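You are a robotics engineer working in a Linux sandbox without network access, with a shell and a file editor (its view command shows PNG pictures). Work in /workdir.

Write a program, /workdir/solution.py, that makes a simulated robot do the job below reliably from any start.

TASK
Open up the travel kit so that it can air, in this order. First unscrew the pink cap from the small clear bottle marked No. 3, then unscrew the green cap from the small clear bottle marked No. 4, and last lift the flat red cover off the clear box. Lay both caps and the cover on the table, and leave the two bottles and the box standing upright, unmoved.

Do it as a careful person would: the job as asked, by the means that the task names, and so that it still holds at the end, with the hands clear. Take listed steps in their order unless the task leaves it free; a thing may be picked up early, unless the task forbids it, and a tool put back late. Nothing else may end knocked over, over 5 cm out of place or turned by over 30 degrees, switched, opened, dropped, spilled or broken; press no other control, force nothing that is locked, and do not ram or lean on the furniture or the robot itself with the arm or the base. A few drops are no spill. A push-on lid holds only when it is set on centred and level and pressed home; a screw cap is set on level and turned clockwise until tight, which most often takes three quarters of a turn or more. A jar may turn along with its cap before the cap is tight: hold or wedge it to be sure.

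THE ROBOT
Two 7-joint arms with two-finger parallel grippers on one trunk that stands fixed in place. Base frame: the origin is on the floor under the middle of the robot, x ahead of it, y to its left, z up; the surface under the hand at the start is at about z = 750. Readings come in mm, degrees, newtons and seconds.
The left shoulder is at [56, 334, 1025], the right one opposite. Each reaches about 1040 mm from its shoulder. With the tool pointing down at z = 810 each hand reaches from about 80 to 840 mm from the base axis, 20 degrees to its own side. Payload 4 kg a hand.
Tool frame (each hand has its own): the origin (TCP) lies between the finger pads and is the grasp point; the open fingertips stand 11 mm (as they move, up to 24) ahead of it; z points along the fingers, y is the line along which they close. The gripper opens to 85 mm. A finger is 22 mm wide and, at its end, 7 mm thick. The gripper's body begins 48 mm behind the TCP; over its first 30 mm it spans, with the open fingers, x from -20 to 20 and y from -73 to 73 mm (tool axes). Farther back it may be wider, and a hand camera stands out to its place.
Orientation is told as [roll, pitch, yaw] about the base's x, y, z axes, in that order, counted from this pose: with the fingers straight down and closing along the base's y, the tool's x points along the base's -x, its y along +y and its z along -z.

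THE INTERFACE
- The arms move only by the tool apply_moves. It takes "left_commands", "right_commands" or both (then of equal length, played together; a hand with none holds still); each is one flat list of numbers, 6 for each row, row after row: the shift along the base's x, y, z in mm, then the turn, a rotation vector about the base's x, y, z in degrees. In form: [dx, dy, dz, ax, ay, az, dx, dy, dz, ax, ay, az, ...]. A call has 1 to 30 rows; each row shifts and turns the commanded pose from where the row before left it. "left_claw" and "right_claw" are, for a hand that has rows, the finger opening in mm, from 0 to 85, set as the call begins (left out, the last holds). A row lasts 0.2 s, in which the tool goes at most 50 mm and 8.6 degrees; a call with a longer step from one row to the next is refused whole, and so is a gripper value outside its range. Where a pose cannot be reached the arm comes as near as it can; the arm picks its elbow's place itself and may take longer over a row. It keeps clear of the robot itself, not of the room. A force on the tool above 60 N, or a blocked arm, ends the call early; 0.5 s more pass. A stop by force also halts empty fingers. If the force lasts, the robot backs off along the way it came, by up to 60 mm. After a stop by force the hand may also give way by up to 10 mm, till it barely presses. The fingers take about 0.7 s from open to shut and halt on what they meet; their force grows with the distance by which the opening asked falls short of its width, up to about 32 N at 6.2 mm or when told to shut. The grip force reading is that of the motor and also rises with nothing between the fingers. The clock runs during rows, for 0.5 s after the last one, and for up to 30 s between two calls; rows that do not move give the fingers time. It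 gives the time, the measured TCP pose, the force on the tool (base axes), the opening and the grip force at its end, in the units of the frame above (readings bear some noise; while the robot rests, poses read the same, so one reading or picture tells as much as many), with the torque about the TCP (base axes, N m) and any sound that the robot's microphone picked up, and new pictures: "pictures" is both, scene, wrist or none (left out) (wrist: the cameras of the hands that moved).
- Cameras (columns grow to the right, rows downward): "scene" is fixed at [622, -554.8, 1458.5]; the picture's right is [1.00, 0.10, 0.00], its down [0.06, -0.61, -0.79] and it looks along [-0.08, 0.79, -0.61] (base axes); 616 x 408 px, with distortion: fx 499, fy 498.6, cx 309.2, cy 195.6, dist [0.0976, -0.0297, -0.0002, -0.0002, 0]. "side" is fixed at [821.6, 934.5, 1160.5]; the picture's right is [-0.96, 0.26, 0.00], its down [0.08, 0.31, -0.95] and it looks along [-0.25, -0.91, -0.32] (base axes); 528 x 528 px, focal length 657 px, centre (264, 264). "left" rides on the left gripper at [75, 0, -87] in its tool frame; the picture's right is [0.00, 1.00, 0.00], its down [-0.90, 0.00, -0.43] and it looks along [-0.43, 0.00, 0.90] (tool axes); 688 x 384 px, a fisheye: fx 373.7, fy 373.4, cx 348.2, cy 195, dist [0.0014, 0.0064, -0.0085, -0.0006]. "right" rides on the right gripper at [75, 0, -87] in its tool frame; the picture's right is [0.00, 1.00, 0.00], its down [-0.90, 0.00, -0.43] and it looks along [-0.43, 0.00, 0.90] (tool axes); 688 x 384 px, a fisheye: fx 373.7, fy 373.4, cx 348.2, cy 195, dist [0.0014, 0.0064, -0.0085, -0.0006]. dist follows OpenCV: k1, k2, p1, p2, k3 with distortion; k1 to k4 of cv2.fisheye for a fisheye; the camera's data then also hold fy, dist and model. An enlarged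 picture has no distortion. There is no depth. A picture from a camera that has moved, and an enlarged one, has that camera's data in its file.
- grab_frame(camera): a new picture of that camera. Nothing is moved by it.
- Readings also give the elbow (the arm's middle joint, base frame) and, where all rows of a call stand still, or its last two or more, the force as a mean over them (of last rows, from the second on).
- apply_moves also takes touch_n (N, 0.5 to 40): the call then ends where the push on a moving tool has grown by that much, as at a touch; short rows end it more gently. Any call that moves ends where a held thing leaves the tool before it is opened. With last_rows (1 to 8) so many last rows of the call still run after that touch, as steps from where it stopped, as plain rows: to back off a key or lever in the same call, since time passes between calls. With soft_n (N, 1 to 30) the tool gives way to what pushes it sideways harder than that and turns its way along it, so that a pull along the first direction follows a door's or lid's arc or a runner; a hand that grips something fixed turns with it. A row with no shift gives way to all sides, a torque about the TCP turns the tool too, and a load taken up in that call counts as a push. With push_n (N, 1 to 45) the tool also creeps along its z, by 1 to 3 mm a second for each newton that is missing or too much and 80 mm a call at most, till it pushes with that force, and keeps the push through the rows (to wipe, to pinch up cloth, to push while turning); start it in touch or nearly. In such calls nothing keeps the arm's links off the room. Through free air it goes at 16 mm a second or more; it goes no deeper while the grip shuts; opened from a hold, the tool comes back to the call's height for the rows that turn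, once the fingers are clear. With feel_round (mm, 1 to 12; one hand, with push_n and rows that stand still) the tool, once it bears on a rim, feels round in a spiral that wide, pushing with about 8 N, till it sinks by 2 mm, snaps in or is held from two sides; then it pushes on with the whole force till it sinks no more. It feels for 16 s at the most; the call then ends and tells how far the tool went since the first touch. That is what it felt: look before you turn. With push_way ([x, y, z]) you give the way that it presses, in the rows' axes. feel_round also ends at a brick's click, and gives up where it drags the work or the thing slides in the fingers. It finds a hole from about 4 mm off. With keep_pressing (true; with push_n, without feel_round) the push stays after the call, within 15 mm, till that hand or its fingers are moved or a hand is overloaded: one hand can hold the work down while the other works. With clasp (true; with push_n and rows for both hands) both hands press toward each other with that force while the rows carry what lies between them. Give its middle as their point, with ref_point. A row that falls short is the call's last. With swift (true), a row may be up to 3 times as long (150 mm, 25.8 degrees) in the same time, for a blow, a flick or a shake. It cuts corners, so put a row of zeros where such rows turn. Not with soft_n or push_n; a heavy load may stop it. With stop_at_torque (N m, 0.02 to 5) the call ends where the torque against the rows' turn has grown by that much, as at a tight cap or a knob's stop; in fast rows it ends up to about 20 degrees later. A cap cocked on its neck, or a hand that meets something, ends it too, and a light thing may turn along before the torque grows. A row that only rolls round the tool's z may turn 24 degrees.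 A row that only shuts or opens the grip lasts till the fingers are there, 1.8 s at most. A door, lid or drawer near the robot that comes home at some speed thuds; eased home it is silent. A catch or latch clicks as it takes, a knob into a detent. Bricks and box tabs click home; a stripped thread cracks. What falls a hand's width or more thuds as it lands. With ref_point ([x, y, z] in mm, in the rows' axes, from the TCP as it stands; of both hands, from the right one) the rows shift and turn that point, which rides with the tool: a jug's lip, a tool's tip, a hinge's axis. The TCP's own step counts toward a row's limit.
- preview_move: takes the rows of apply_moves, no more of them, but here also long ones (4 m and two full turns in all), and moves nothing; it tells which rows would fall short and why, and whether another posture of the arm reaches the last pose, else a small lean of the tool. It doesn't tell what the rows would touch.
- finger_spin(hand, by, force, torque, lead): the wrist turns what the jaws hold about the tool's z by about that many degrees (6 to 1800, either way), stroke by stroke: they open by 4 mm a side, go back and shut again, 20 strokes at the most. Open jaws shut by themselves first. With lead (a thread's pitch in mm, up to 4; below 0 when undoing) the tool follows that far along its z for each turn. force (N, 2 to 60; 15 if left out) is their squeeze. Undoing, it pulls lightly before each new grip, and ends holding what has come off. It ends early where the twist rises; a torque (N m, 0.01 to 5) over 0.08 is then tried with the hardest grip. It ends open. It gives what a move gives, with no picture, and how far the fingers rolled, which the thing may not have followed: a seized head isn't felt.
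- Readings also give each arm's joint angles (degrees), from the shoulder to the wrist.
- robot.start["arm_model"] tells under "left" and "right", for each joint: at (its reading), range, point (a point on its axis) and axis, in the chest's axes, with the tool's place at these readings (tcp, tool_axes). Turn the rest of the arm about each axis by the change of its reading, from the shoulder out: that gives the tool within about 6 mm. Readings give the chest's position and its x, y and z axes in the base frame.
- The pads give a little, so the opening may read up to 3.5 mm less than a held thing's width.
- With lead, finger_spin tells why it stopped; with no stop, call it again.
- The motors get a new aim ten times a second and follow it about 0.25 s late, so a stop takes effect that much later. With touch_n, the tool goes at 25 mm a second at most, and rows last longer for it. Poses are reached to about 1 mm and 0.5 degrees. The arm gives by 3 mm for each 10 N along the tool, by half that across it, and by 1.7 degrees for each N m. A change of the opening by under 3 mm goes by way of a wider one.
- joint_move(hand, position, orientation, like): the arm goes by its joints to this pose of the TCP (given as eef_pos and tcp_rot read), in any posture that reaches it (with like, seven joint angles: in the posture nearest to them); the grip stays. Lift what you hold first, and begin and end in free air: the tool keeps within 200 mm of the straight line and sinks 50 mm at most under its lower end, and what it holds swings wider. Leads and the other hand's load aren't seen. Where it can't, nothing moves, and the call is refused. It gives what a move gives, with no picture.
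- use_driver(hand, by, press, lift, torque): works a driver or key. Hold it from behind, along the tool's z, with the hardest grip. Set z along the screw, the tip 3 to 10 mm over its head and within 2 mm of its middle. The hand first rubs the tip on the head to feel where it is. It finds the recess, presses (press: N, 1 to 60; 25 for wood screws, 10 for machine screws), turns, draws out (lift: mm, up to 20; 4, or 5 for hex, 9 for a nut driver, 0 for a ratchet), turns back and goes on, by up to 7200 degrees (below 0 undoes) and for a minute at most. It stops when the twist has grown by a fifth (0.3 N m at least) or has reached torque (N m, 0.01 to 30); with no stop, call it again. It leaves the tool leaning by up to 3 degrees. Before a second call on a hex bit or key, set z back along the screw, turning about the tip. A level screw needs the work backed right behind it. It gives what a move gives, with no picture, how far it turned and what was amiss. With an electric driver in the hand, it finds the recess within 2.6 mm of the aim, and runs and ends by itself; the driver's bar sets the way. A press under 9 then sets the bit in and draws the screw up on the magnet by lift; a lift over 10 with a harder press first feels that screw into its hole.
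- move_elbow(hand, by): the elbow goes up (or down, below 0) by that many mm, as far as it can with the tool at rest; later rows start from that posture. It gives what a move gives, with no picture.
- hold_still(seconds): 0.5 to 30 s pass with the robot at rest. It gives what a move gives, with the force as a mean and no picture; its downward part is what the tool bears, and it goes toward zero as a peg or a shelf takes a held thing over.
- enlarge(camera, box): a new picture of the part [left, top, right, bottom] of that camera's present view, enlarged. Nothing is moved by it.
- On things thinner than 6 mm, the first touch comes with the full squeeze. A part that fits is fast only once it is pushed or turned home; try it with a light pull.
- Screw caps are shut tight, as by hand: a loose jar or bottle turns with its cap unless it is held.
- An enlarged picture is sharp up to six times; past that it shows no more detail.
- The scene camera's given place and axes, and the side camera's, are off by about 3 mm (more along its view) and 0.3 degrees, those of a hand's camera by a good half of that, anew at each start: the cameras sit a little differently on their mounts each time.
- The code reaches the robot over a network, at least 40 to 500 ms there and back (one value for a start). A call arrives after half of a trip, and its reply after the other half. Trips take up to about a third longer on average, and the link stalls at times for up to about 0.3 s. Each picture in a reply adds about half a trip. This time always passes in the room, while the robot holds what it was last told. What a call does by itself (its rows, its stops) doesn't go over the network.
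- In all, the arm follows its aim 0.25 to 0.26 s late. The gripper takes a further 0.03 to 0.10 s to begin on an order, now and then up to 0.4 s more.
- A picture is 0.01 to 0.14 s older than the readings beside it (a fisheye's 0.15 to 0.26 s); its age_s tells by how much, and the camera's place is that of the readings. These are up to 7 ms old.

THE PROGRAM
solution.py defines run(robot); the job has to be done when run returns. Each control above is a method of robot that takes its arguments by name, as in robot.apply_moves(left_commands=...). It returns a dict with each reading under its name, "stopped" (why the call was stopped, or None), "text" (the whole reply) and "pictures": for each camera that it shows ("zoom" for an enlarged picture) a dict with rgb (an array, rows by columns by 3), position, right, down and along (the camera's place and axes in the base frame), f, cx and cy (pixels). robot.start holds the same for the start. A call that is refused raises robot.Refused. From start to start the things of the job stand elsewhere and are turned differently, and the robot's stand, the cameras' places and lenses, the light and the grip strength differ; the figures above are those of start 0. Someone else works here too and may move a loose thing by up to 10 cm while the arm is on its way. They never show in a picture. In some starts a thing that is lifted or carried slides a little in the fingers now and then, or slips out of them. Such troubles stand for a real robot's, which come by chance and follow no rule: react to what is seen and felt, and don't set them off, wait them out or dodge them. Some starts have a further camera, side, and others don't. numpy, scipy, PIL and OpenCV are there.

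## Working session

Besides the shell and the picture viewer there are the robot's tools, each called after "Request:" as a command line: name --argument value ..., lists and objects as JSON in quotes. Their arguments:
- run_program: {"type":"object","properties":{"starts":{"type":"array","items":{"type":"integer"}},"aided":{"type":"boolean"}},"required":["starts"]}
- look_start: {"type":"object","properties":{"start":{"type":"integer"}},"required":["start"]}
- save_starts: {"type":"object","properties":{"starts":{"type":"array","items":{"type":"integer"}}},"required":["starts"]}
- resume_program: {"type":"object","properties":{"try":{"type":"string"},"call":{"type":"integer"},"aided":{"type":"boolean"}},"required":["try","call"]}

Start 0 reads:
t: 0.0
left_eef_pos: [389.9, 243.6, 1107.7]
left_tcp_rot: [0.0, 0.0, 0.0]
left_contact_force: [0.8, 0.7, -0.1]
left_ft_torque: [0.01, -0.01, 0.01]
left_width: 85.2
left_grasp_force: 0.1
left_joint angles: [-44.8, 34.0, -101.5, 89.7, 33.4, 96.7, 125.4]
left_elbow: [211.8, 500.1, 1379.7]
right_eef_pos: [449.5, -97.2, 1096.4]
right_tcp_rot: [0.0, 0.0, 0.0]
right_contact_force: [-1.1, -0.3, 0.1]
right_ft_torque: [0.03, 0.05, -0.01]
right_width: 85.3
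right_grasp_force: 0.0
right_joint angles: [15.3, 21.2, -23.8, 72.8, 8.4, 87.6, 141.9]
right_elbow: [205.3, -293.9, 1417.7]
chest position: [-0.0, 0.1, 1024.7]
chest axes: [[1.0, -0.0002, 0.0], [0.0002, 1.0, 0.0], [0.0, 0.0, 1.0]]
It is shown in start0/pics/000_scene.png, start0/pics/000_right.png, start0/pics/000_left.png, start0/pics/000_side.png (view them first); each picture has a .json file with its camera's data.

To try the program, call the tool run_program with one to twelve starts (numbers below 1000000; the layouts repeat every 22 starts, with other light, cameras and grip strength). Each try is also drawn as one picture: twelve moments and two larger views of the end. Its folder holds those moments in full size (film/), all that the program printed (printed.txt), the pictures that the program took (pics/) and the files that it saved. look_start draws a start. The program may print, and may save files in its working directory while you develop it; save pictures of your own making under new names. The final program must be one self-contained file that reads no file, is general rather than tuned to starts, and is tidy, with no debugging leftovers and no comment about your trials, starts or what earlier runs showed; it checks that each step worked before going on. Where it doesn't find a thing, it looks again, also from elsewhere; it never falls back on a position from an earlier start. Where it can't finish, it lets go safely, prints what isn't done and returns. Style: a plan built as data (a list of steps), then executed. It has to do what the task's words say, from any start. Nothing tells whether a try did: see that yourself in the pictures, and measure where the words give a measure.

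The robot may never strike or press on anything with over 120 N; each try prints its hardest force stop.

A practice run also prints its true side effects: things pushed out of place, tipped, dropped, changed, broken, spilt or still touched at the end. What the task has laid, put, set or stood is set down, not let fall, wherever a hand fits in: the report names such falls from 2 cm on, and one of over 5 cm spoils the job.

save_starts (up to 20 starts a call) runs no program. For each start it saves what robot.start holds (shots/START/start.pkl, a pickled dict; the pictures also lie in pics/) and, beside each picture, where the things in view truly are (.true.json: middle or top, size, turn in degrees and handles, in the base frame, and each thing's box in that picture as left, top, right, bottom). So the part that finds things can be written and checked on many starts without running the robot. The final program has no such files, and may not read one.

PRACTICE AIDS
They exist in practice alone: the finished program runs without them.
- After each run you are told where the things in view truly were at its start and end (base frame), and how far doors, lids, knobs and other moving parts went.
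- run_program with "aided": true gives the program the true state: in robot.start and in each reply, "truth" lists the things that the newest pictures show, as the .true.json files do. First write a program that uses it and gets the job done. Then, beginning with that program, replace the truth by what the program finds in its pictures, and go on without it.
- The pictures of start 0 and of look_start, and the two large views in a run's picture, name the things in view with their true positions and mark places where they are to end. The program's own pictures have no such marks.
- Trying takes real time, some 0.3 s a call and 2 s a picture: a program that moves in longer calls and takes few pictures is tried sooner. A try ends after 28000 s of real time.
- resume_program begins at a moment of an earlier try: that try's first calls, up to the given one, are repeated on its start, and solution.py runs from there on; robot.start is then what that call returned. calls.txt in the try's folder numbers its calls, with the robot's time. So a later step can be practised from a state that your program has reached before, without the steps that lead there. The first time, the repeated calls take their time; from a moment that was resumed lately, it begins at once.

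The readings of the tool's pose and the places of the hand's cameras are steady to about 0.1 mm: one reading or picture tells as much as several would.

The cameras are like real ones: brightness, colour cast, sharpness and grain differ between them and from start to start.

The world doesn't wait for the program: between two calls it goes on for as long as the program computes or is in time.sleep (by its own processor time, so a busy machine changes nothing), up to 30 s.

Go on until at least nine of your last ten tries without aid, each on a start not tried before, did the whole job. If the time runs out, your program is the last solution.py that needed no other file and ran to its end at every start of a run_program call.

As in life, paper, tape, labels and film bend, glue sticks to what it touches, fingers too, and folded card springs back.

```bash
cd /workdir; ls -laR . | head -50; cat start0/pics/*.json; nproc; python3 -V; pip list 2>/dev/null | head -50
```

```text
.:
total 16
drwxr-xr-x  4 agent agent 4096 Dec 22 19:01 .
drwxr-xr-x 22 root  root  4096 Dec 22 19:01 ..
drwxr-xr-x  2 agent agent 4096 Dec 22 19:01 pics
drwxr-xr-x  3 agent agent 4096 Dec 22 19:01 start0

./pics:
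total 8
drwxr-xr-x 2 agent agent 4096 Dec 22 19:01 .
drwxr-xr-x 4 agent agent 4096 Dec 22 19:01 ..

./start0:
total 12
drwxr-xr-x 3 agent agent 4096 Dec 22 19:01 .
drwxr-xr-x 4 agent agent 4096 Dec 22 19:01 ..
drwxr-xr-x 2 agent agent 4096 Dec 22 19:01 pics

./start0/pics:
total 1240
drwxr-xr-x 2 agent agent   4096 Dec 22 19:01 .
drwxr-xr-x 3 agent agent   4096 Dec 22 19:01 ..
-rw-r--r-- 1 agent agent    271 Jan  1  1970 000_left.json
-rw-r--r-- 1 agent agent 284141 Jan  1  1970 000_left.png
-rw-r--r-- 1 agent agent    268 Jan  1  1970 000_right.json
-rw-r--r-- 1 agent agent 291117 Jan  1  1970 000_right.png
-rw-r--r-- 1 agent agent    275 Jan  1  1970 000_scene.json
-rw-r--r-- 1 agent agent 313435 Jan  1  1970 000_scene.png
-rw-r--r-- 1 agent agent    194 Jan  1  1970 000_side.json
-rw-r--r-- 1 agent agent 347248 Jan  1  1970 000_side.png
{"position": [315.3, 244.2, 1195.4], "right": [-0.0009, 1.0, -0.0001], "down": [0.9025, 0.0008, 0.4308], "along": [0.4308, 0.0003, -0.9025], "f": 373.7, "cx": 348.2, "cy": 195.0, "fy": 373.4, "dist": [0.0014, 0.0064, -0.0085, -0.0006], "model": "fisheye", "age_s": 0.205}{"position": [374.7, -96.9, 1183.4], "right": [-0.0006, 1.0, 0.0003], "down": [0.9023, 0.0004, 0.431], "along": [0.431, 0.0005, -0.9023], "f": 373.7, "cx": 348.2, "cy": 195.0, "fy": 373.4, "dist": [0.0014, 0.0064, -0.0085, -0.0006], "model": "fisheye", "age_s": 0.208}{"position": [622.0, -554.8, 1458.5], "right": [0.9951, 0.0986, 0.0], "down": [0.0604, -0.6098, -0.7902], "along": [-0.078, 0.7864, -0.6128], "f": 499.0, "cx": 309.2, "cy": 195.6, "fy": 498.6, "dist": [0.0976, -0.0297, -0.0002, -0.0002, 0], "model": "radial", "age_s": 0.103}{"position": [821.6, 934.5, 1160.5], "right": [-0.9643, 0.2646, 0.0], "down": [0.084, 0.3062, -0.9483], "along": [-0.251, -0.9144, -0.3175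], "f": 656.7, "cx": 264.0, "cy": 264.0, "age_s": 0.066}2
Python 3.13.15
```

View /workdir/start0/pics/000_scene.png

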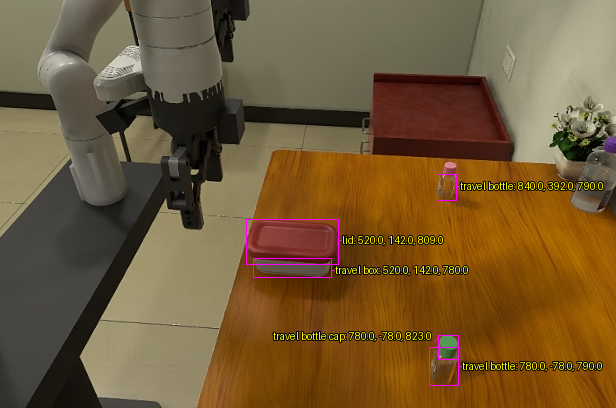

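View /workdir/start0/pics/000_right.png

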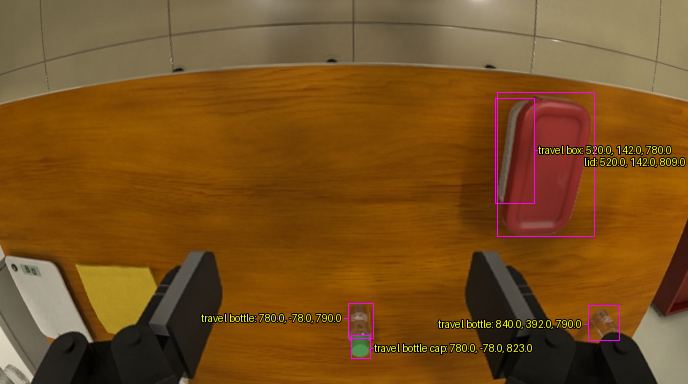

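View /workdir/start0/pics/000_left.png

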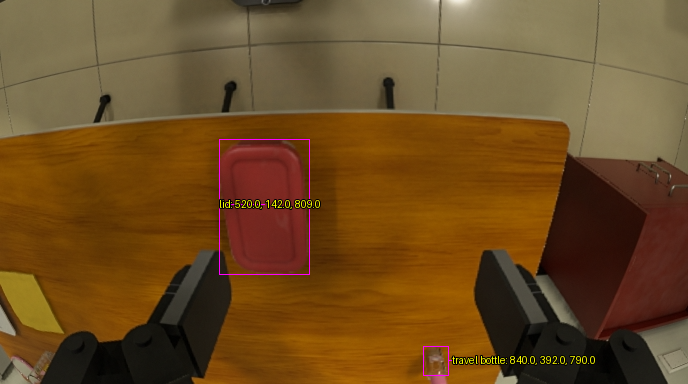

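View /workdir/start0/pics/000_side.png

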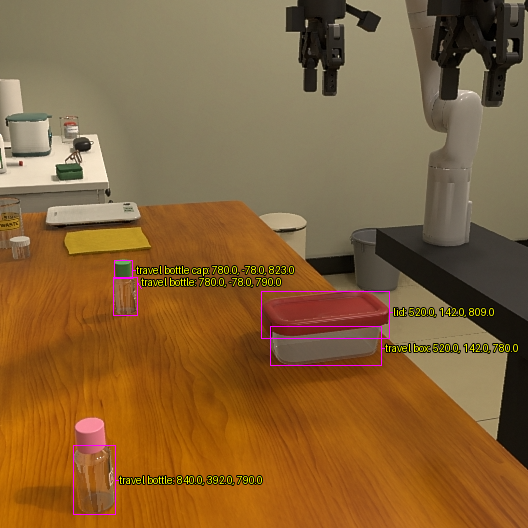

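Request:
save_starts --starts '[0,1,2,3,4,5,6,7,8,9,10,11,12,13,14,15,16,17,18,19]'

```text
shots/0: start.pkl, pics/000_scene.true.json, pics/000_right.true.json, pics/000_left.true.json, pics/000_side.true.json
shots/1: start.pkl, pics/000_scene.true.json, pics/000_right.true.json, pics/000_left.true.json, pics/000_side.true.json
shots/2: start.pkl, pics/000_scene.true.json, pics/000_right.true.json, pics/000_left.true.json, pics/000_side.true.json
shots/3: start.pkl, pics/000_scene.true.json, pics/000_right.true.json, pics/000_left.true.json, pics/000_side.true.json
shots/4: start.pkl, pics/000_scene.true.json, pics/000_right.true.json, pics/000_left.true.json, pics/000_side.true.json
shots/5: start.pkl, pics/000_scene.true.json, pics/000_right.true.json, pics/000_left.true.json, pics/000_side.true.json
shots/6: start.pkl, pics/000_scene.true.json, pics/000_right.true.json, pics/000_left.true.json, pics/000_side.true.json
shots/7: start.pkl, pics/000_scene.true.json, pics/000_right.true.json, pics/000_left.true.json, pics/000_side.true.json
shots/8: start.pkl, pics/000_scene.true.json, pics/000_right.true.json, pics/000_left.true.json, pics/000_side.true.json
shots/9: start.pkl, pics/000_scene.true.json, pics/000_right.true.json, pics/000_left.true.json, pics/000_side.true.json
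shots/10: start.pkl, pics/000_scene.true.json, pics/000_right.true.json, pics/000_left.true.json, pics/000_side.true.json
shots/11: start.pkl, pics/000_scene.true.json, pics/000_right.true.json, pics/000_left.true.json, pics/000_side.true.json
shots/12: start.pkl, pics/000_scene.true.json, pics/000_right.true.json, pics/000_left.true.json, pics/000_side.true.json
shots/13: start.pkl, pics/000_scene.true.json, pics/000_right.true.json, pics/000_left.true.json, pics/000_side.true.json
shots/14: start.pkl, pics/000_scene.true.json, pics/000_right.true.json, pics/000_left.true.json, pics/000_side.true.json
shots/15: start.pkl, pics/000_scene.true.json, pics/000_right.true.json, pics/000_left.true.json, pics/000_side.true.json
shots/16: start.pkl, pics/000_scene.true.json, pics/000_right.true.json, pics/000_left.true.json, pics/000_side.true.json
shots/17: start.pkl, pics/000_scene.true.json, pics/000_right.true.json, pics/000_left.true.json, pics/000_side.true.json
shots/18: start.pkl, pics/000_scene.true.json, pics/000_right.true.json, pics/000_left.true.json, pics/000_side.true.json
shots/19: start.pkl, pics/000_scene.true.json, pics/000_right.true.json, pics/000_left.true.json, pics/000_side.true.json
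```

Request:
save_starts --starts '[20,21,22,23,24,25,26,27,28,29,30,31,32,33,34,35,36,37,38,39]'

```text
shots/20: start.pkl, pics/000_scene.true.json, pics/000_right.true.json, pics/000_left.true.json, pics/000_side.true.json
shots/21: start.pkl, pics/000_scene.true.json, pics/000_right.true.json, pics/000_left.true.json, pics/000_side.true.json
shots/22: start.pkl, pics/000_scene.true.json, pics/000_right.true.json, pics/000_left.true.json, pics/000_side.true.json
shots/23: start.pkl, pics/000_scene.true.json, pics/000_right.true.json, pics/000_left.true.json, pics/000_side.true.json
shots/24: start.pkl, pics/000_scene.true.json, pics/000_right.true.json, pics/000_left.true.json, pics/000_side.true.json
shots/25: start.pkl, pics/000_scene.true.json, pics/000_right.true.json, pics/000_left.true.json, pics/000_side.true.json
shots/26: start.pkl, pics/000_scene.true.json, pics/000_right.true.json, pics/000_left.true.json, pics/000_side.true.json
shots/27: start.pkl, pics/000_scene.true.json, pics/000_right.true.json, pics/000_left.true.json, pics/000_side.true.json
shots/28: start.pkl, pics/000_scene.true.json, pics/000_right.true.json, pics/000_left.true.json, pics/000_side.true.json
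shots/29: start.pkl, pics/000_scene.true.json, pics/000_right.true.json, pics/000_left.true.json, pics/000_side.true.json
shots/30: start.pkl, pics/000_scene.true.json, pics/000_right.true.json, pics/000_left.true.json, pics/000_side.true.json
shots/31: start.pkl, pics/000_scene.true.json, pics/000_right.true.json, pics/000_left.true.json, pics/000_side.true.json
shots/32: start.pkl, pics/000_scene.true.json, pics/000_right.true.json, pics/000_left.true.json, pics/000_side.true.json
shots/33: start.pkl, pics/000_scene.true.json, pics/000_right.true.json, pics/000_left.true.json, pics/000_side.true.json
shots/34: start.pkl, pics/000_scene.true.json, pics/000_right.true.json, pics/000_left.true.json, pics/000_side.true.json
shots/35: start.pkl, pics/000_scene.true.json, pics/000_right.true.json, pics/000_left.true.json, pics/000_side.true.json
shots/36: start.pkl, pics/000_scene.true.json, pics/000_right.true.json, pics/000_left.true.json, pics/000_side.true.json
shots/37: start.pkl, pics/000_scene.true.json, pics/000_right.true.json, pics/000_left.true.json, pics/000_side.true.json
shots/38: start.pkl, pics/000_scene.true.json, pics/000_right.true.json, pics/000_left.true.json, pics/000_side.true.json
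shots/39: start.pkl, pics/000_scene.true.json, pics/000_right.true.json, pics/000_left.true.json, pics/000_side.true.json
```

```bash
cd /workdir; cat shots/0/pics/000_scene.true.json; echo; cat shots/0/pics/000_right.true.json; echo; python3 -c "
import pickle
s=pickle.load(open('shots/0/start.pkl','rb'))
for k,v in s.items():
    if k=='pictures':
        for c,p in v.items(): print(c,{a:(b.shape if a=='rgb' else b) for a,b in p.items()})
    else: print(k,repr(v))
"
```

```text
{"time_s": 0.0, "things": [{"name": "travel bottle", "centre": [840.0, 392.0, 790.0], "size": [34.0, 34.0, 80.0], "yaw": -90.0, "tilt": 0, "foot_top_z": [750.0, 829.0], "box": [437, 174, 456, 200]}, {"name": "travel bottle", "centre": [780.0, -78.0, 790.0], "size": [34.0, 34.0, 80.0], "yaw": -90.0, "tilt": 0, "foot_top_z": [750.0, 829.0], "box": [429, 347, 458, 385]}, {"name": "travel box", "centre": [520.0, 142.0, 780.0], "size": [162.0, 90.0, 61.0], "yaw": 0.0, "tilt": 0, "foot_top_z": [750.0, 811.0], "box": [253, 258, 331, 277]}, {"name": "lid", "centre": [520.0, 142.0, 809.0], "size": [170.0, 98.0, 17.0], "yaw": 0.0, "tilt": 0, "foot_top_z": [801.0, 818.0], "box": [246, 219, 338, 264]}, {"name": "travel bottle cap", "centre": [780.0, -78.0, 823.0], "size": [26.0, 26.0, 22.0], "yaw": -90.0, "tilt": 0, "foot_top_z": [812.0, 835.0], "box": [438, 335, 458, 359]}]}
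{"time_s": 0.0, "things": [{"name": "travel bottle", "centre": [840.0, 392.0, 790.0], "size": [34.0, 34.0, 80.0], "yaw": -90.0, "tilt": 0, "foot_top_z": [750.0, 829.0], "box": [588, 305, 619, 340]}, {"name": "travel bottle", "centre": [780.0, -78.0, 790.0], "size": [34.0, 34.0, 80.0], "yaw": -90.0, "tilt": 0, "foot_top_z": [750.0, 829.0], "box": [348, 303, 373, 338]}, {"name": "travel box", "centre": [520.0, 142.0, 780.0], "size": [162.0, 90.0, 61.0], "yaw": 0.0, "tilt": 0, "foot_top_z": [750.0, 811.0], "box": [495, 98, 534, 203]}, {"name": "lid", "centre": [520.0, 142.0, 809.0], "size": [170.0, 98.0, 17.0], "yaw": 0.0, "tilt": 0, "foot_top_z": [801.0, 818.0], "box": [497, 92, 594, 236]}, {"name": "travel bottle cap", "centre": [780.0, -78.0, 823.0], "size": [26.0, 26.0, 22.0], "yaw": -90.0, "tilt": 0, "foot_top_z": [812.0, 835.0], "box": [351, 335, 370, 358]}]}
stopped None
text 't: 0.0\nleft_eef_pos: [389.9, 243.6, 1107.7]\nleft_tcp_rot: [0.0, 0.0, 0.0]\nleft_contact_force: [0.8, 0.7, -0.1]\nleft_ft_torque: [0.01, -0.01, 0.01]\nleft_width: 85.2\nleft_grasp_force: 0.1\nleft_joint angles: [-44.8, 34.0, -101.5, 89.7, 33.4, 96.7, 125.4]\nleft_elbow: [211.8, 500.1, 1379.7]\nright_eef_pos: [449.5, -97.2, 1096.4]\nright_tcp_rot: [0.0, 0.0, 0.0]\nright_contact_force: [-1.1, -0.3, 0.1]\nright_ft_torque: [0.03, 0.05, -0.01]\nright_width: 85.3\nright_grasp_force: 0.0\nright_joint angles: [15.3, 21.2, -23.8, 72.8, 8.4, 87.6, 141.9]\nright_elbow: [205.3, -293.9, 1417.7]\nchest position: [-0.0, 0.1, 1024.7]\nchest axes: [[1.0, -0.0002, 0.0], [0.0002, 1.0, 0.0], [0.0, 0.0, 1.0]]'
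t 0.0
left_eef_pos [389.9, 243.6, 1107.7]
left_tcp_rot [0.0, 0.0, 0.0]
left_contact_force [0.8, 0.7, -0.1]
left_ft_torque [0.01, -0.01, 0.01]
left_width 85.2
left_grasp_force 0.1
left_joint angles [-44.8, 34.0, -101.5, 89.7, 33.4, 96.7, 125.4]
left_elbow [211.8, 500.1, 1379.7]
right_eef_pos [449.5, -97.2, 1096.4]
right_tcp_rot [0.0, 0.0, 0.0]
right_contact_force [-1.1, -0.3, 0.1]
right_ft_torque [0.03, 0.05, -0.01]
right_width 85.3
right_grasp_force 0.0
right_joint angles [15.3, 21.2, -23.8, 72.8, 8.4, 87.6, 141.9]
right_elbow [205.3, -293.9, 1417.7]
chest position [-0.0, 0.1, 1024.7]
chest axes [[1.0, -0.0002, 0.0], [0.0002, 1.0, 0.0], [0.0, 0.0, 1.0]]
scene {'position': array([ 622. , -554.8, 1458.5]), 'right': array([0.9951, 0.0986, 0.    ]), 'down': array([ 0.0604, -0.6098, -0.7902]), 'along': array([-0.078 ,  0.7864, -0.6128]), 'f': 499.0, 'cx': 309.2, 'cy': 195.6, 'fy': 498.6, 'dist': array([ 0.0976, -0.0297, -0.0002, -0.0002,  0.    ]), 'model': 'radial', 'age_s': 0.103, 'rgb': (408, 616, 3)}
right {'position': array([ 374.7,  -96.9, 1183.4]), 'right': array([-6.e-04,  1.e+00,  3.e-04]), 'down': array([9.023e-01, 4.000e-04, 4.310e-01]), 'along': array([ 4.310e-01,  5.000e-04, -9.023e-01]), 'f': 373.7, 'cx': 348.2, 'cy': 195.0, 'fy': 373.4, 'dist': array([ 0.0014,  0.0064, -0.0085, -0.0006]), 'model': 'fisheye', 'age_s': 0.208, 'rgb': (384, 688, 3)}
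left {'position': array([ 315.3,  244.2, 1195.4]), 'right': array([-9.e-04,  1.e+00, -1.e-04]), 'down': array([9.025e-01, 8.000e-04, 4.308e-01]), 'along': array([ 4.308e-01,  3.000e-04, -9.025e-01]), 'f': 373.7, 'cx': 348.2, 'cy': 195.0, 'fy': 373.4, 'dist': array([ 0.0014,  0.0064, -0.0085, -0.0006]), 'model': 'fisheye', 'age_s': 0.205, 'rgb': (384, 688, 3)}
side {'position': array([ 821.6,  934.5, 1160.5]), 'right': array([-0.9643,  0.2646,  0.    ]), 'down': array([ 0.084 ,  0.3062, -0.9483]), 'along': array([-0.251 , -0.9144, -0.3175]), 'f': 656.7, 'cx': 264.0, 'cy': 264.0, 'age_s': 0.066, 'rgb': (528, 528, 3)}
arm_model {'left': {'at': [-44.82, 33.95, -101.51, 89.69, 33.44, 96.66, 125.41], 'range': [[-175.0, 175.0], [-126.0, 126.0], [-175.0, 175.0], [2.0, 145.0], [-175.0, 175.0], [-117.0, 117.0], [-175.0, 175.0]], 'point': [[60.0, 330.0, -128.4], [56.2, 333.8, 0.0], [135.1, 421.2, 174.5], [213.8, 501.2, 352.5], [329.2, 329.7, 380.2], [390.0, 243.9, 392.5], [389.9, 243.8, 225.0]], 'axis': [[0.0, 0.0, -1.0], [-0.7049, 0.7093, 0.0], [0.3962, 0.3937, 0.8295], [0.7172, 0.4314, -0.5472], [0.5754, -0.8096, 0.116], [0.8151, 0.5793, 0.0001], [0.0001, 0.0, -1.0]], 'slides': [False, False, False, False, False, False, False], 'tcp': [389.9, 243.8, 83.0], 'tool_axes': [[-1.0, 0.0001, -0.0001], [0.0001, 1.0, 0.0], [0.0001, 0.0, -1.0]]}, 'right': {'at': [15.34, 21.23, -23.83, 72.83, 8.42, 87.62, 141.92], 'range': [[-175.0, 175.0], [-126.0, 126.0], [-175.0, 175.0], [2.0, 145.0], [-175.0, 175.0], [-117.0, 117.0], [-175.0, 175.0]], 'point': [[60.0, -330.0, -128.4], [61.4, -335.2, 0.0], [136.6, -321.2, 196.1], [206.2, -296.0, 393.1], [366.3, -162.6, 385.4], [449.5, -97.3, 381.1], [449.5, -97.1, 213.6]], 'axis': [[0.0, 0.0, 1.0], [-0.2645, 0.9644, 0.0], [-0.3493, -0.0958, -0.9321], [-0.6051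, 0.7826, 0.1463], [-0.7867, -0.616, 0.0413], [-0.6165, 0.7873, 0.0], [-0.0002, -0.0001, 1.0]], 'slides': [False, False, False, False, False, False, False], 'tcp': [449.5, -97.1, 71.6], 'tool_axes': [[-1.0, 0.0003, -0.0002], [0.0003, 1.0, 0.0001], [0.0002, 0.0001, -1.0]]}}
```

```bash
cd /workdir; cat > tab.py <<'E'
import json,glob,pickle
for i in range(40):
    th={}
    for f in glob.glob(f'shots/{i}/pics/*.true.json'):
        for t in json.load(open(f))['things']:
            th[(t['name'],tuple(t['centre']))]=t
    s=pickle.load(open(f'shots/{i}/start.pkl','rb'))
    print(i,list(s['pictures']),s['left_eef_pos'],s['right_eef_pos'],s['chest position'],s['pictures']['scene']['position'],s['pictures']['scene']['rgb'].shape)
    for k in sorted(th): t=th[k]; print('    ',t['name'],t['centre'],t['size'],t['yaw'],t['foot_top_z'], {a:b for a,b in t.items() if a not in('name','centre','size','yaw','foot_top_z','box','tilt')})
E
python3 tab.py | head -170
python3 - <<'E'
from PIL import Image
for k,(a,b) in enumerate([(0,12),(12,24)]):
    M=Image.new('RGB',(616*3,408*4))
    for j,i in enumerate(range(a,b)):
        M.paste(Image.open(f'/workdir/shots/{i}/pics/000_scene.png').resize((616,408)),(616*(j%3),408*(j//3)))
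    M.save(f'/workdir/m{k}.png')
E
```

```text
0 ['scene', 'right', 'left', 'side'] [389.9, 243.6, 1107.7] [449.5, -97.2, 1096.4] [-0.0, 0.1, 1024.7] [ 622.  -554.8 1458.5] (408, 616, 3)
     lid [520.0, 142.0, 809.0] [170.0, 98.0, 17.0] 0.0 [801.0, 818.0] {}
     travel bottle [780.0, -78.0, 790.0] [34.0, 34.0, 80.0] -90.0 [750.0, 829.0] {}
     travel bottle [840.0, 392.0, 790.0] [34.0, 34.0, 80.0] -90.0 [750.0, 829.0] {}
     travel bottle cap [780.0, -78.0, 823.0] [26.0, 26.0, 22.0] -90.0 [812.0, 835.0] {}
     travel box [520.0, 142.0, 780.0] [162.0, 90.0, 61.0] 0.0 [750.0, 811.0] {}
1 ['scene', 'right', 'left', 'side'] [532.4, 108.2, 1023.4] [475.0, -264.3, 1061.5] [-0.1, -0.1, 1024.9] [ 827.1  588.3 1374.1] (408, 616, 3)
     lid [470.0, -99.0, 809.0] [170.0, 98.0, 17.0] 0.0 [801.0, 818.0] {}
     travel bottle [730.0, -319.0, 790.0] [34.0, 34.0, 80.0] -90.0 [750.0, 829.0] {}
     travel bottle [790.0, 151.0, 790.0] [34.0, 34.0, 80.0] -90.0 [750.0, 829.0] {}
     travel bottle cap [730.0, -319.0, 823.0] [26.0, 26.0, 22.0] -90.0 [812.0, 835.0] {}
     travel bottle cap [790.0, 151.0, 823.0] [26.0, 26.0, 22.0] -90.0 [812.0, 835.0] {}
     travel box [470.0, -99.0, 780.0] [162.0, 90.0, 61.0] 0.0 [750.0, 811.0] {}
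2 ['scene', 'right', 'left', 'side'] [442.2, 611.6, 1070.4] [468.1, -276.3, 1053.9] [-0.1, -0.0, 1024.9] [ 937.7  526.7 1759. ] (408, 616, 3)
     lid [470.0, -91.0, 809.0] [170.0, 98.0, 17.0] 0.0 [801.0, 818.0] {}
     travel bottle [730.0, -311.0, 790.0] [34.0, 34.0, 80.0] -90.0 [750.0, 829.0] {}
     travel bottle [790.0, 159.0, 790.0] [34.0, 34.0, 80.0] -90.0 [750.0, 829.0] {}
     travel bottle cap [730.0, -311.0, 823.0] [26.0, 26.0, 22.0] -90.0 [812.0, 835.0] {}
     travel box [470.0, -91.0, 780.0] [162.0, 90.0, 61.0] 0.0 [750.0, 811.0] {}
3 ['scene', 'right', 'left', 'side'] [311.5, 571.3, 1058.3] [478.9, -257.3, 1083.3] [-0.2, 0.1, 1024.7] [ 916.7  813.1 1476.1] (408, 616, 3)
     lid [470.0, -8.0, 809.0] [170.0, 98.0, 17.0] 0.0 [801.0, 818.0] {}
     travel bottle [730.0, -228.0, 790.0] [34.0, 34.0, 80.0] -90.0 [750.0, 829.0] {}
     travel bottle [790.0, 242.0, 790.0] [34.0, 34.0, 80.0] -90.0 [750.0, 829.0] {}
     travel bottle cap [730.0, -228.0, 823.0] [26.0, 26.0, 22.0] -90.0 [812.0, 835.0] {}
     travel box [470.0, -8.0, 780.0] [162.0, 90.0, 61.0] 0.0 [750.0, 811.0] {}
4 ['scene', 'right', 'left', 'side'] [500.7, 341.3, 1017.2] [447.6, -104.2, 1086.9] [0.1, 0.1, 1024.8] [ 750.9 -606.3 1367.9] (408, 616, 3)
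     lid [470.0, 105.0, 809.0] [170.0, 98.0, 17.0] 0.0 [801.0, 818.0] {}
     travel bottle [730.0, -115.0, 790.0] [34.0, 34.0, 80.0] -90.0 [750.0, 829.0] {}
     travel bottle [790.0, 355.0, 790.0] [34.0, 34.0, 80.0] -90.0 [750.0, 829.0] {}
     travel bottle cap [730.0, -115.0, 823.0] [26.0, 26.0, 22.0] -90.0 [812.0, 835.0] {}
     travel bottle cap [790.0, 355.0, 823.0] [26.0, 26.0, 22.0] -90.0 [812.0, 835.0] {}
     travel box [470.0, 105.0, 780.0] [162.0, 90.0, 61.0] 0.0 [750.0, 811.0] {}
5 ['scene', 'right', 'left', 'side'] [391.2, 667.4, 1006.7] [516.9, -168.0, 1021.4] [0.3, -0.1, 1024.9] [ 993.9 -109.4 1725.5] (408, 616, 3)
     lid [470.0, 13.0, 809.0] [170.0, 98.0, 17.0] 0.0 [801.0, 818.0] {}
     travel bottle [730.0, -207.0, 790.0] [34.0, 34.0, 80.0] -90.0 [750.0, 829.0] {}
     travel bottle [790.0, 263.0, 790.0] [34.0, 34.0, 80.0] -90.0 [750.0, 829.0] {}
     travel bottle cap [730.0, -207.0, 823.0] [26.0, 26.0, 22.0] -90.0 [812.0, 835.0] {}
     travel box [470.0, 13.0, 780.0] [162.0, 90.0, 61.0] 0.0 [750.0, 811.0] {}
6 ['scene', 'right', 'left', 'side'] [336.8, 711.9, 1040.2] [453.3, -77.2, 1040.7] [0.1, -0.1, 1024.8] [ 935.3 -330.2 1518.2] (408, 616, 3)
     lid [470.0, 113.0, 809.0] [170.0, 98.0, 17.0] 0.0 [801.0, 818.0] {}
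     travel bottle [730.0, -107.0, 790.0] [34.0, 34.0, 80.0] -90.0 [750.0, 829.0] {}
     travel bottle [790.0, 363.0, 790.0] [34.0, 34.0, 80.0] -90.0 [750.0, 829.0] {}
     travel bottle cap [730.0, -107.0, 823.0] [26.0, 26.0, 22.0] -90.0 [812.0, 835.0] {}
     travel box [470.0, 113.0, 780.0] [162.0, 90.0, 61.0] 0.0 [750.0, 811.0] {}
7 ['scene', 'right', 'left', 'side'] [421.6, 635.2, 1016.4] [503.8, -204.1, 1033.4] [-0.1, -0.0, 1024.7] [ 793.5  779.2 1681.5] (408, 616, 3)
     lid [493.0, -50.0, 809.0] [170.0, 98.0, 17.0] 0.0 [801.0, 818.0] {}
     travel bottle [753.0, -270.0, 790.0] [34.0, 34.0, 80.0] -90.0 [750.0, 829.0] {}
     travel bottle [813.0, 200.0, 790.0] [34.0, 34.0, 80.0] -90.0 [750.0, 829.0] {}
     travel bottle cap [753.0, -270.0, 823.0] [26.0, 26.0, 22.0] -90.0 [812.0, 835.0] {}
     travel box [493.0, -50.0, 780.0] [162.0, 90.0, 61.0] 0.0 [750.0, 811.0] {}
8 ['scene', 'right', 'left', 'side'] [455.8, 296.6, 1038.1] [424.6, -176.1, 1098.3] [0.1, 0.1, 1024.7] [ 601.  -674.4 1376.8] (408, 616, 3)
     lid [487.0, 50.0, 809.0] [170.0, 98.0, 17.0] 0.0 [801.0, 818.0] {}
     travel bottle [747.0, -170.0, 790.0] [34.0, 34.0, 80.0] -90.0 [750.0, 829.0] {}
     travel bottle [807.0, 300.0, 790.0] [34.0, 34.0, 80.0] -90.0 [750.0, 829.0] {}
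     travel bottle cap [747.0, -170.0, 823.0] [26.0, 26.0, 22.0] -90.0 [812.0, 835.0] {}
     travel bottle cap [807.0, 300.0, 823.0] [26.0, 26.0, 22.0] -90.0 [812.0, 835.0] {}
     travel box [487.0, 50.0, 780.0] [162.0, 90.0, 61.0] 0.0 [750.0, 811.0] {}
9 ['scene', 'right', 'left', 'side'] [417.7, 192.2, 1096.2] [504.1, -203.5, 1026.6] [0.1, 0.1, 1024.8] [ 837.2 -488.  1600.6] (408, 616, 3)
     lid [520.0, -22.0, 809.0] [170.0, 98.0, 17.0] 0.0 [801.0, 818.0] {}
     travel bottle [780.0, -242.0, 790.0] [34.0, 34.0, 80.0] -90.0 [750.0, 829.0] {}
     travel bottle [840.0, 228.0, 790.0] [34.0, 34.0, 80.0] -90.0 [750.0, 829.0] {}
     travel bottle cap [780.0, -242.0, 823.0] [26.0, 26.0, 22.0] -90.0 [812.0, 835.0] {}
     travel box [520.0, -22.0, 780.0] [162.0, 90.0, 61.0] 0.0 [750.0, 811.0] {}
10 ['scene', 'right', 'left', 'side'] [440.7, 613.7, 1055.4] [476.7, -261.2, 1086.0] [-0.1, -0.0, 1024.8] [ 931.3 -337.5 1738.2] (408, 616, 3)
     lid [520.0, -93.0, 809.0] [170.0, 98.0, 17.0] 0.0 [801.0, 818.0] {}
     travel bottle [780.0, -313.0, 790.0] [34.0, 34.0, 80.0] -90.0 [750.0, 829.0] {}
     travel bottle [840.0, 157.0, 790.0] [34.0, 34.0, 80.0] -90.0 [750.0, 829.0] {}
     travel bottle cap [780.0, -313.0, 823.0] [26.0, 26.0, 22.0] -90.0 [812.0, 835.0] {}
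     travel box [520.0, -93.0, 780.0] [162.0, 90.0, 61.0] 0.0 [750.0, 811.0] {}
11 ['scene', 'right', 'left', 'side'] [495.9, 222.5, 1016.3] [493.2, -228.6, 1041.7] [-0.2, 0.1, 1024.9] [  156.8 -1028.1  1519.3] (408, 616, 3)
     lid [470.0, -54.0, 809.0] [170.0, 98.0, 17.0] 0.0 [801.0, 818.0] {}
     travel bottle [730.0, -274.0, 790.0] [34.0, 34.0, 80.0] -90.0 [750.0, 829.0] {}
     travel bottle [790.0, 196.0, 790.0] [34.0, 34.0, 80.0] -90.0 [750.0, 829.0] {}
     travel bottle cap [730.0, -274.0, 823.0] [26.0, 26.0, 22.0] -90.0 [812.0, 835.0] {}
     travel bottle cap [790.0, 196.0, 823.0] [26.0, 26.0, 22.0] -90.0 [812.0, 835.0] {}
     travel box [470.0, -54.0, 780.0] [162.0, 90.0, 61.0] 0.0 [750.0, 811.0] {}
12 ['scene', 'right', 'left', 'side'] [418.4, 190.3, 1077.8] [496.3, -221.5, 1026.0] [-0.1, 0.1, 1024.9] [ 975.5  440.8 1608.2] (408, 616, 3)
     lid [570.0, 19.0, 809.0] [170.0, 98.0, 17.0] 0.0 [801.0, 818.0] {}
     travel bottle [830.0, -201.0, 790.0] [34.0, 34.0, 80.0] -90.0 [750.0, 829.0] {}
     travel bottle [890.0, 269.0, 790.0] [34.0, 34.0, 80.0] -90.0 [750.0, 829.0] {}
     travel bottle cap [830.0, -201.0, 823.0] [26.0, 26.0, 22.0] -90.0 [812.0, 835.0] {}
     travel box [570.0, 19.0, 780.0] [162.0, 90.0, 61.0] 0.0 [750.0, 811.0] {}
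13 ['scene', 'right', 'left', 'side'] [520.1, 350.3, 1042.8] [445.9, -112.0, 1081.9] [0.1, 0.0, 1024.9] [ 226.8  623.7 1508.6] (408, 616, 3)
     lid [520.0, 58.0, 809.0] [170.0, 98.0, 17.0] 0.0 [801.0, 818.0] {}
     travel bottle [780.0, -162.0, 790.0] [34.0, 34.0, 80.0] -90.0 [750.0, 829.0] {}
     travel bottle [840.0, 308.0, 790.0] [34.0, 34.0, 80.0] -90.0 [750.0, 829.0] {}
     travel bottle cap [780.0, -162.0, 823.0] [26.0, 26.0, 22.0] -90.0 [812.0, 835.0] {}
     travel bottle cap [840.0, 308.0, 823.0] [26.0, 26.0, 22.0] -90.0 [812.0, 835.0] {}
     travel box [520.0, 58.0, 780.0] [162.0, 90.0, 61.0] 0.0 [750.0, 811.0] {}
14 ['scene', 'right', 'left', 'side'] [394.2, 665.4, 1041.4] [520.4, -155.6, 1039.3] [0.0, -0.1, 1024.8] [ 927.8 -768.6 1746.7] (408, 616, 3)
     lid [520.0, 10.0, 809.0] [170.0, 98.0, 17.0] 0.0 [801.0, 818.0] {}
     travel bottle [780.0, -210.0, 790.0] [34.0, 34.0, 80.0] -90.0 [750.0, 829.0] {}
     travel bottle [840.0, 260.0, 790.0] [34.0, 34.0, 80.0] -90.0 [750.0, 829.0] {}
     travel bottle cap [780.0, -210.0, 823.0] [26.0, 26.0, 22.0] -90.0 [812.0, 835.0] {}
     travel box [520.0, 10.0, 780.0] [162.0, 90.0, 61.0] 0.0 [750.0, 811.0] {}
15 ['scene', 'right', 'left', 'side'] [392.5, 239.6, 1113.0] [445.1, -115.4, 1068.4] [-0.0, -0.1, 1024.9] [1004.2  626.3 1455.3] (408, 616, 3)
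     lid [520.0, 84.0, 809.0] [170.0, 98.0, 17.0] 0.0 [801.0, 818.0] {}
     travel bottle [780.0, -136.0, 790.0] [34.0, 34.0, 80.0] -90.0 [750.0, 829.0] {}
     travel bottle [840.0, 334.0, 790.0] [34.0, 34.0, 80.0] -90.0 [750.0, 829.0] {}
     travel bottle cap [780.0, -136.0, 823.0] [26.0, 26.0, 22.0] -90.0 [812.0, 835.0] {}
     travel box [520.0, 84.0, 780.0] [162.0, 90.0, 61.0] 0.0 [750.0, 811.0] {}
16 ['scene', 'right', 'left', 'side'] [500.7, 211.5, 1010.1] [400.2, -226.2, 1101.7] [0.0, 0.1, 1024.8] [1121.5  457.1 1440.7] (408, 616, 3)
     lid [570.0, -37.0, 809.0] [170.0, 98.0, 17.0] 0.0 [801.0, 818.0] {}
     travel bottle [830.0, -257.0, 790.0] [34.0, 34.0, 80.0] -90.0 [750.0, 829.0] {}
     travel bottle [890.0, 213.0, 790.0] [34.0, 34.0, 80.0] -90.0 [750.0, 829.0] {}
     travel bottle cap [890.0, 213.0, 823.0] [26.0, 26.0, 22.0] -90.0 [812.0, 835.0] {}
     travel box [570.0, -37.0, 780.0] [162.0, 90.0, 61.0] 0.0 [750.0, 811.0] {}
17 ['scene', 'right', 'left', 'side'] [438.0, 139.9, 1061.8] [432.1, -330.0, 1096.6] [0.0, -0.1, 1024.8] [ 936.3  451.7 1470. ] (408, 616, 3)
     lid [520.0, -129.0, 809.0] [170.0, 98.0, 17.0] 0.0 [801.0, 818.0] {}
     travel bottle [780.0, -349.0, 790.0] [34.0, 34.0, 80.0] -90.0 [750.0, 829.0] {}
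     travel bottle [840.0, 121.0, 790.0] [34.0, 34.0, 80.0] -90.0 [750.0, 829.0] {}
     travel bottle cap [780.0, -349.0, 823.0] [26.0, 26.0, 22.0] -90.0 [812.0, 835.0] {}
     travel box [520.0, -129.0, 780.0] [162.0, 90.0, 61.0] 0.0 [750.0, 811.0] {}
18 ['scene', 'right', 'left', 'side'] [453.3, 594.7, 1097.2] [481.1, -252.8, 1053.8] [0.1, -0.0, 1024.7] [ 843.4 -416.2 1750.5] (408, 616, 3)
     lid [520.0, -129.0, 809.0] [170.0, 98.0, 17.0] 0.0 [801.0, 818.0] {}
     travel bottle [780.0, -349.0, 790.0] [34.0, 34.0, 80.0] -90.0 [750.0, 829.0] {}
     travel bottle [840.0, 121.0, 790.0] [34.0, 34.0, 80.0] -90.0 [750.0, 829.0] {}
     travel bottle cap [780.0, -349.0, 823.0] [26.0, 26.0, 22.0] -90.0 [812.0, 835.0] {}
     travel box [520.0, -129.0, 780.0] [162.0, 90.0, 61.0] 0.0 [750.0, 811.0] {}
19 ['scene', 'right', 'left', 'side'] [429.5, 163.9, 1067.7] [419.6, -188.1, 1071.9] [0.2, -0.1, 1024.8] [ 983.  -589.2 1463.6] (408, 616, 3)
     lid [520.0, -71.0, 809.0] [170.0, 98.0, 17.0] 0.0 [801.0, 818.0] {}
     travel bottle [780.0, -291.0, 790.0] [34.0, 34.0, 80.0] -90.0 [750.0, 829.0] {}
     travel bottle [840.0, 179.0, 790.0] [34.0, 34.0, 80.0] -90.0 [750.0, 829.0] {}
     travel bottle cap [780.0, -291.0, 823.0] [26.0, 26.0, 22.0] -90.0 [812.0, 835.0] {}
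     travel box [520.0, -71.0, 780.0] [162.0, 90.0, 61.0] 0.0 [750.0, 811.0] {}
20 ['scene', 'right', 'left', 'side'] [325.7, 554.9, 1091.1] [467.3, -277.8, 1072.6] [0.0, 0.1, 1024.7] [ 713.8 -662.6 1427.7] (408, 616, 3)
     lid [478.0, -50.0, 809.0] [170.0, 98.0, 17.0] 0.0 [801.0, 818.0] {}
     travel bottle [738.0, -270.0, 790.0] [34.0, 34.0, 80.0] -90.0 [750.0, 829.0] {}
     travel bottle [798.0, 200.0, 790.0] [34.0, 34.0, 80.0] -90.0 [750.0, 829.0] {}
     travel bottle cap [738.0, -270.0, 823.0] [26.0, 26.0, 22.0] -90.0 [812.0, 835.0] {}
     travel box [478.0, -50.0, 780.0] [162.0, 90.0, 61.0] 0.0 [750.0, 811.0] {}
21 ['scene', 'right', 'left', 'side'] [338.3, 540.6, 1080.5] [490.1, -234.8, 1049.7] [-0.0, 0.0, 1024.7] [1060.3 -220.6 1703.7] (408, 616, 3)
     lid [520.0, -90.0, 809.0] [170.0, 98.0, 17.0] 0.0 [801.0, 818.0] {}
     travel bottle [780.0, -310.0, 790.0] [34.0, 34.0, 80.0] -90.0 [750.0, 829.0] {}
     travel bottle [840.0, 160.0, 790.0] [34.0, 34.0, 80.0] -90.0 [750.0, 829.0] {}
     travel bottle cap [780.0, -310.0, 823.0] [26.0, 26.0, 22.0] -90.0 [812.0, 835.0] {}
     travel box [520.0, -90.0, 780.0] [162.0, 90.0, 61.0] 0.0 [750.0, 811.0] {}
22 ['scene', 'right', 'left', 'side'] [521.7, 420.2, 1041.1] [452.5, -81.2, 1074.0] [0.1, 0.1, 1024.7] [ 827.1  851.  1362.8] (408, 616, 3)
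     lid [520.0, 142.0, 809.0] [170.0, 98.0, 17.0] 0.0 [801.0, 818.0] {}
     travel bottle [780.0, -78.0, 790.0] [34.0, 34.0, 80.0] -90.0 [750.0, 829.0] {}
     travel bottle [840.0, 392.0, 790.0] [34.0, 34.0, 80.0] -90.0 [750.0, 829.0] {}
     travel bottle cap [780.0, -78.0, 823.0] [26.0, 26.0, 22.0] -90.0 [812.0, 835.0] {}
     travel bottle cap [840.0, 392.0, 823.0] [26.0, 26.0, 22.0] -90.0 [812.0, 835.0] {}
     travel box [520.0, 142.0, 780.0] [162.0, 90.0, 61.0] 0.0 [750.0, 811.0] {}
23 ['scene', 'right', 'left', 'side'] [443.8, 607.2, 1054.1] [446.7, -310.0, 1098.9] [0.1, 0.0, 1025.0] [ 656.   951.2 1496.1] (408, 616, 3)
     lid [470.0, -99.0, 809.0] [170.0, 98.0, 17.0] 0.0 [801.0, 818.0] {}
     travel bottle [730.0, -319.0, 790.0] [34.0, 34.0, 80.0] -90.0 [750.0, 829.0] {}
     travel bottle [790.0, 151.0, 790.0] [34.0, 34.0, 80.0] -90.0 [750.0, 829.0] {}
     travel bottle cap [730.0, -319.0, 823.0] [26.0, 26.0, 22.0] -90.0 [812.0, 835.0] {}
     travel box [470.0, -99.0, 780.0] [162.0, 90.0, 61.0] 0.0 [750.0, 811.0] {}
24 ['scene', 'right', 'left', 'side'] [509.3, 189.1, 1026.7] [411.4, -205.3, 1081.0] [-0.0, -0.1, 1024.8] [ 504.9 -606.1 1608.6] (408, 616, 3)
     lid [470.0, -91.0, 809.0] [170.0, 98.0, 17.0] 0.0 [801.0, 818.0] {}
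     travel bottle [730.0, -311.0, 790.0] [34.0, 34.0, 80.0] -90.0 [750.0, 829.0] {}
     travel bottle [790.0, 159.0, 790.0] [34.0, 34.0, 80.0] -90.0 [750.0, 829.0] {}
     travel bottle cap [730.0, -311.0, 823.0] [26.0, 26.0, 22.0] -90.0 [812.0, 835.0] {}
     travel bottle cap [790.0, 159.0, 823.0] [26.0, 26.0, 22.0] -90.0 [812.0, 835.0] {}
     travel box [470.0, -91.0, 780.0] [162.0, 90.0, 61.0] 0.0 [750.0, 811.0] {}
25 ['scene', 'right', 'left', 'side'] [310.7, 570.8, 1085.8] [429.0, -165.8, 1112.6] [0.1, 0.0, 1024.9] [ 674.3 -627.5 1427.6] (408, 616, 3)
     lid [470.0, -8.0, 809.0] [170.0, 98.0, 17.0] 0.0 [801.0, 818.0] {}
     travel bottle [730.0, -228.0, 790.0] [34.0, 34.0, 80.0] -90.0 [750.0, 829.0] {}
     travel bottle [790.0, 242.0, 790.0] [34.0, 34.0, 80.0] -90.0 [750.0, 829.0] {}
     travel bottle cap [730.0, -228.0, 823.0] [26.0, 26.0, 22.0] -90.0 [812.0, 835.0] {}
     travel box [470.0, -8.0, 780.0] [162.0, 90.0, 61.0] 0.0 [750.0, 811.0] {}
26 ['scene', 'right', 'left', 'side'] [451.1, 303.6, 1115.6] [445.8, -112.4, 1073.1] [-0.2, 0.0, 1024.7] [ 679.4 -387.2 1635. ] (408, 616, 3)
     lid [470.0, 105.0, 809.0] [170.0, 98.0, 17.0] 0.0 [801.0, 818.0] {}
     travel bottle [730.0, -115.0, 790.0] [34.0, 34.0, 80.0] -90.0 [750.0, 829.0] {}
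     travel bottle [790.0, 355.0, 790.0] [34.0, 34.0, 80.0] -90.0 [750.0, 829.0] {}
     travel bottle cap [730.0, -115.0, 823.0] [26.0, 26.0, 22.0] -90.0 [812.0, 835.0] {}
     travel bottle cap [790.0, 355.0, 823.0] [26.0, 26.0, 22.0] -90.0 [812.0, 835.0] {}
     travel box [470.0, 105.0, 780.0] [162.0, 90.0, 61.0] 0.0 [750.0, 811.0] {}
```

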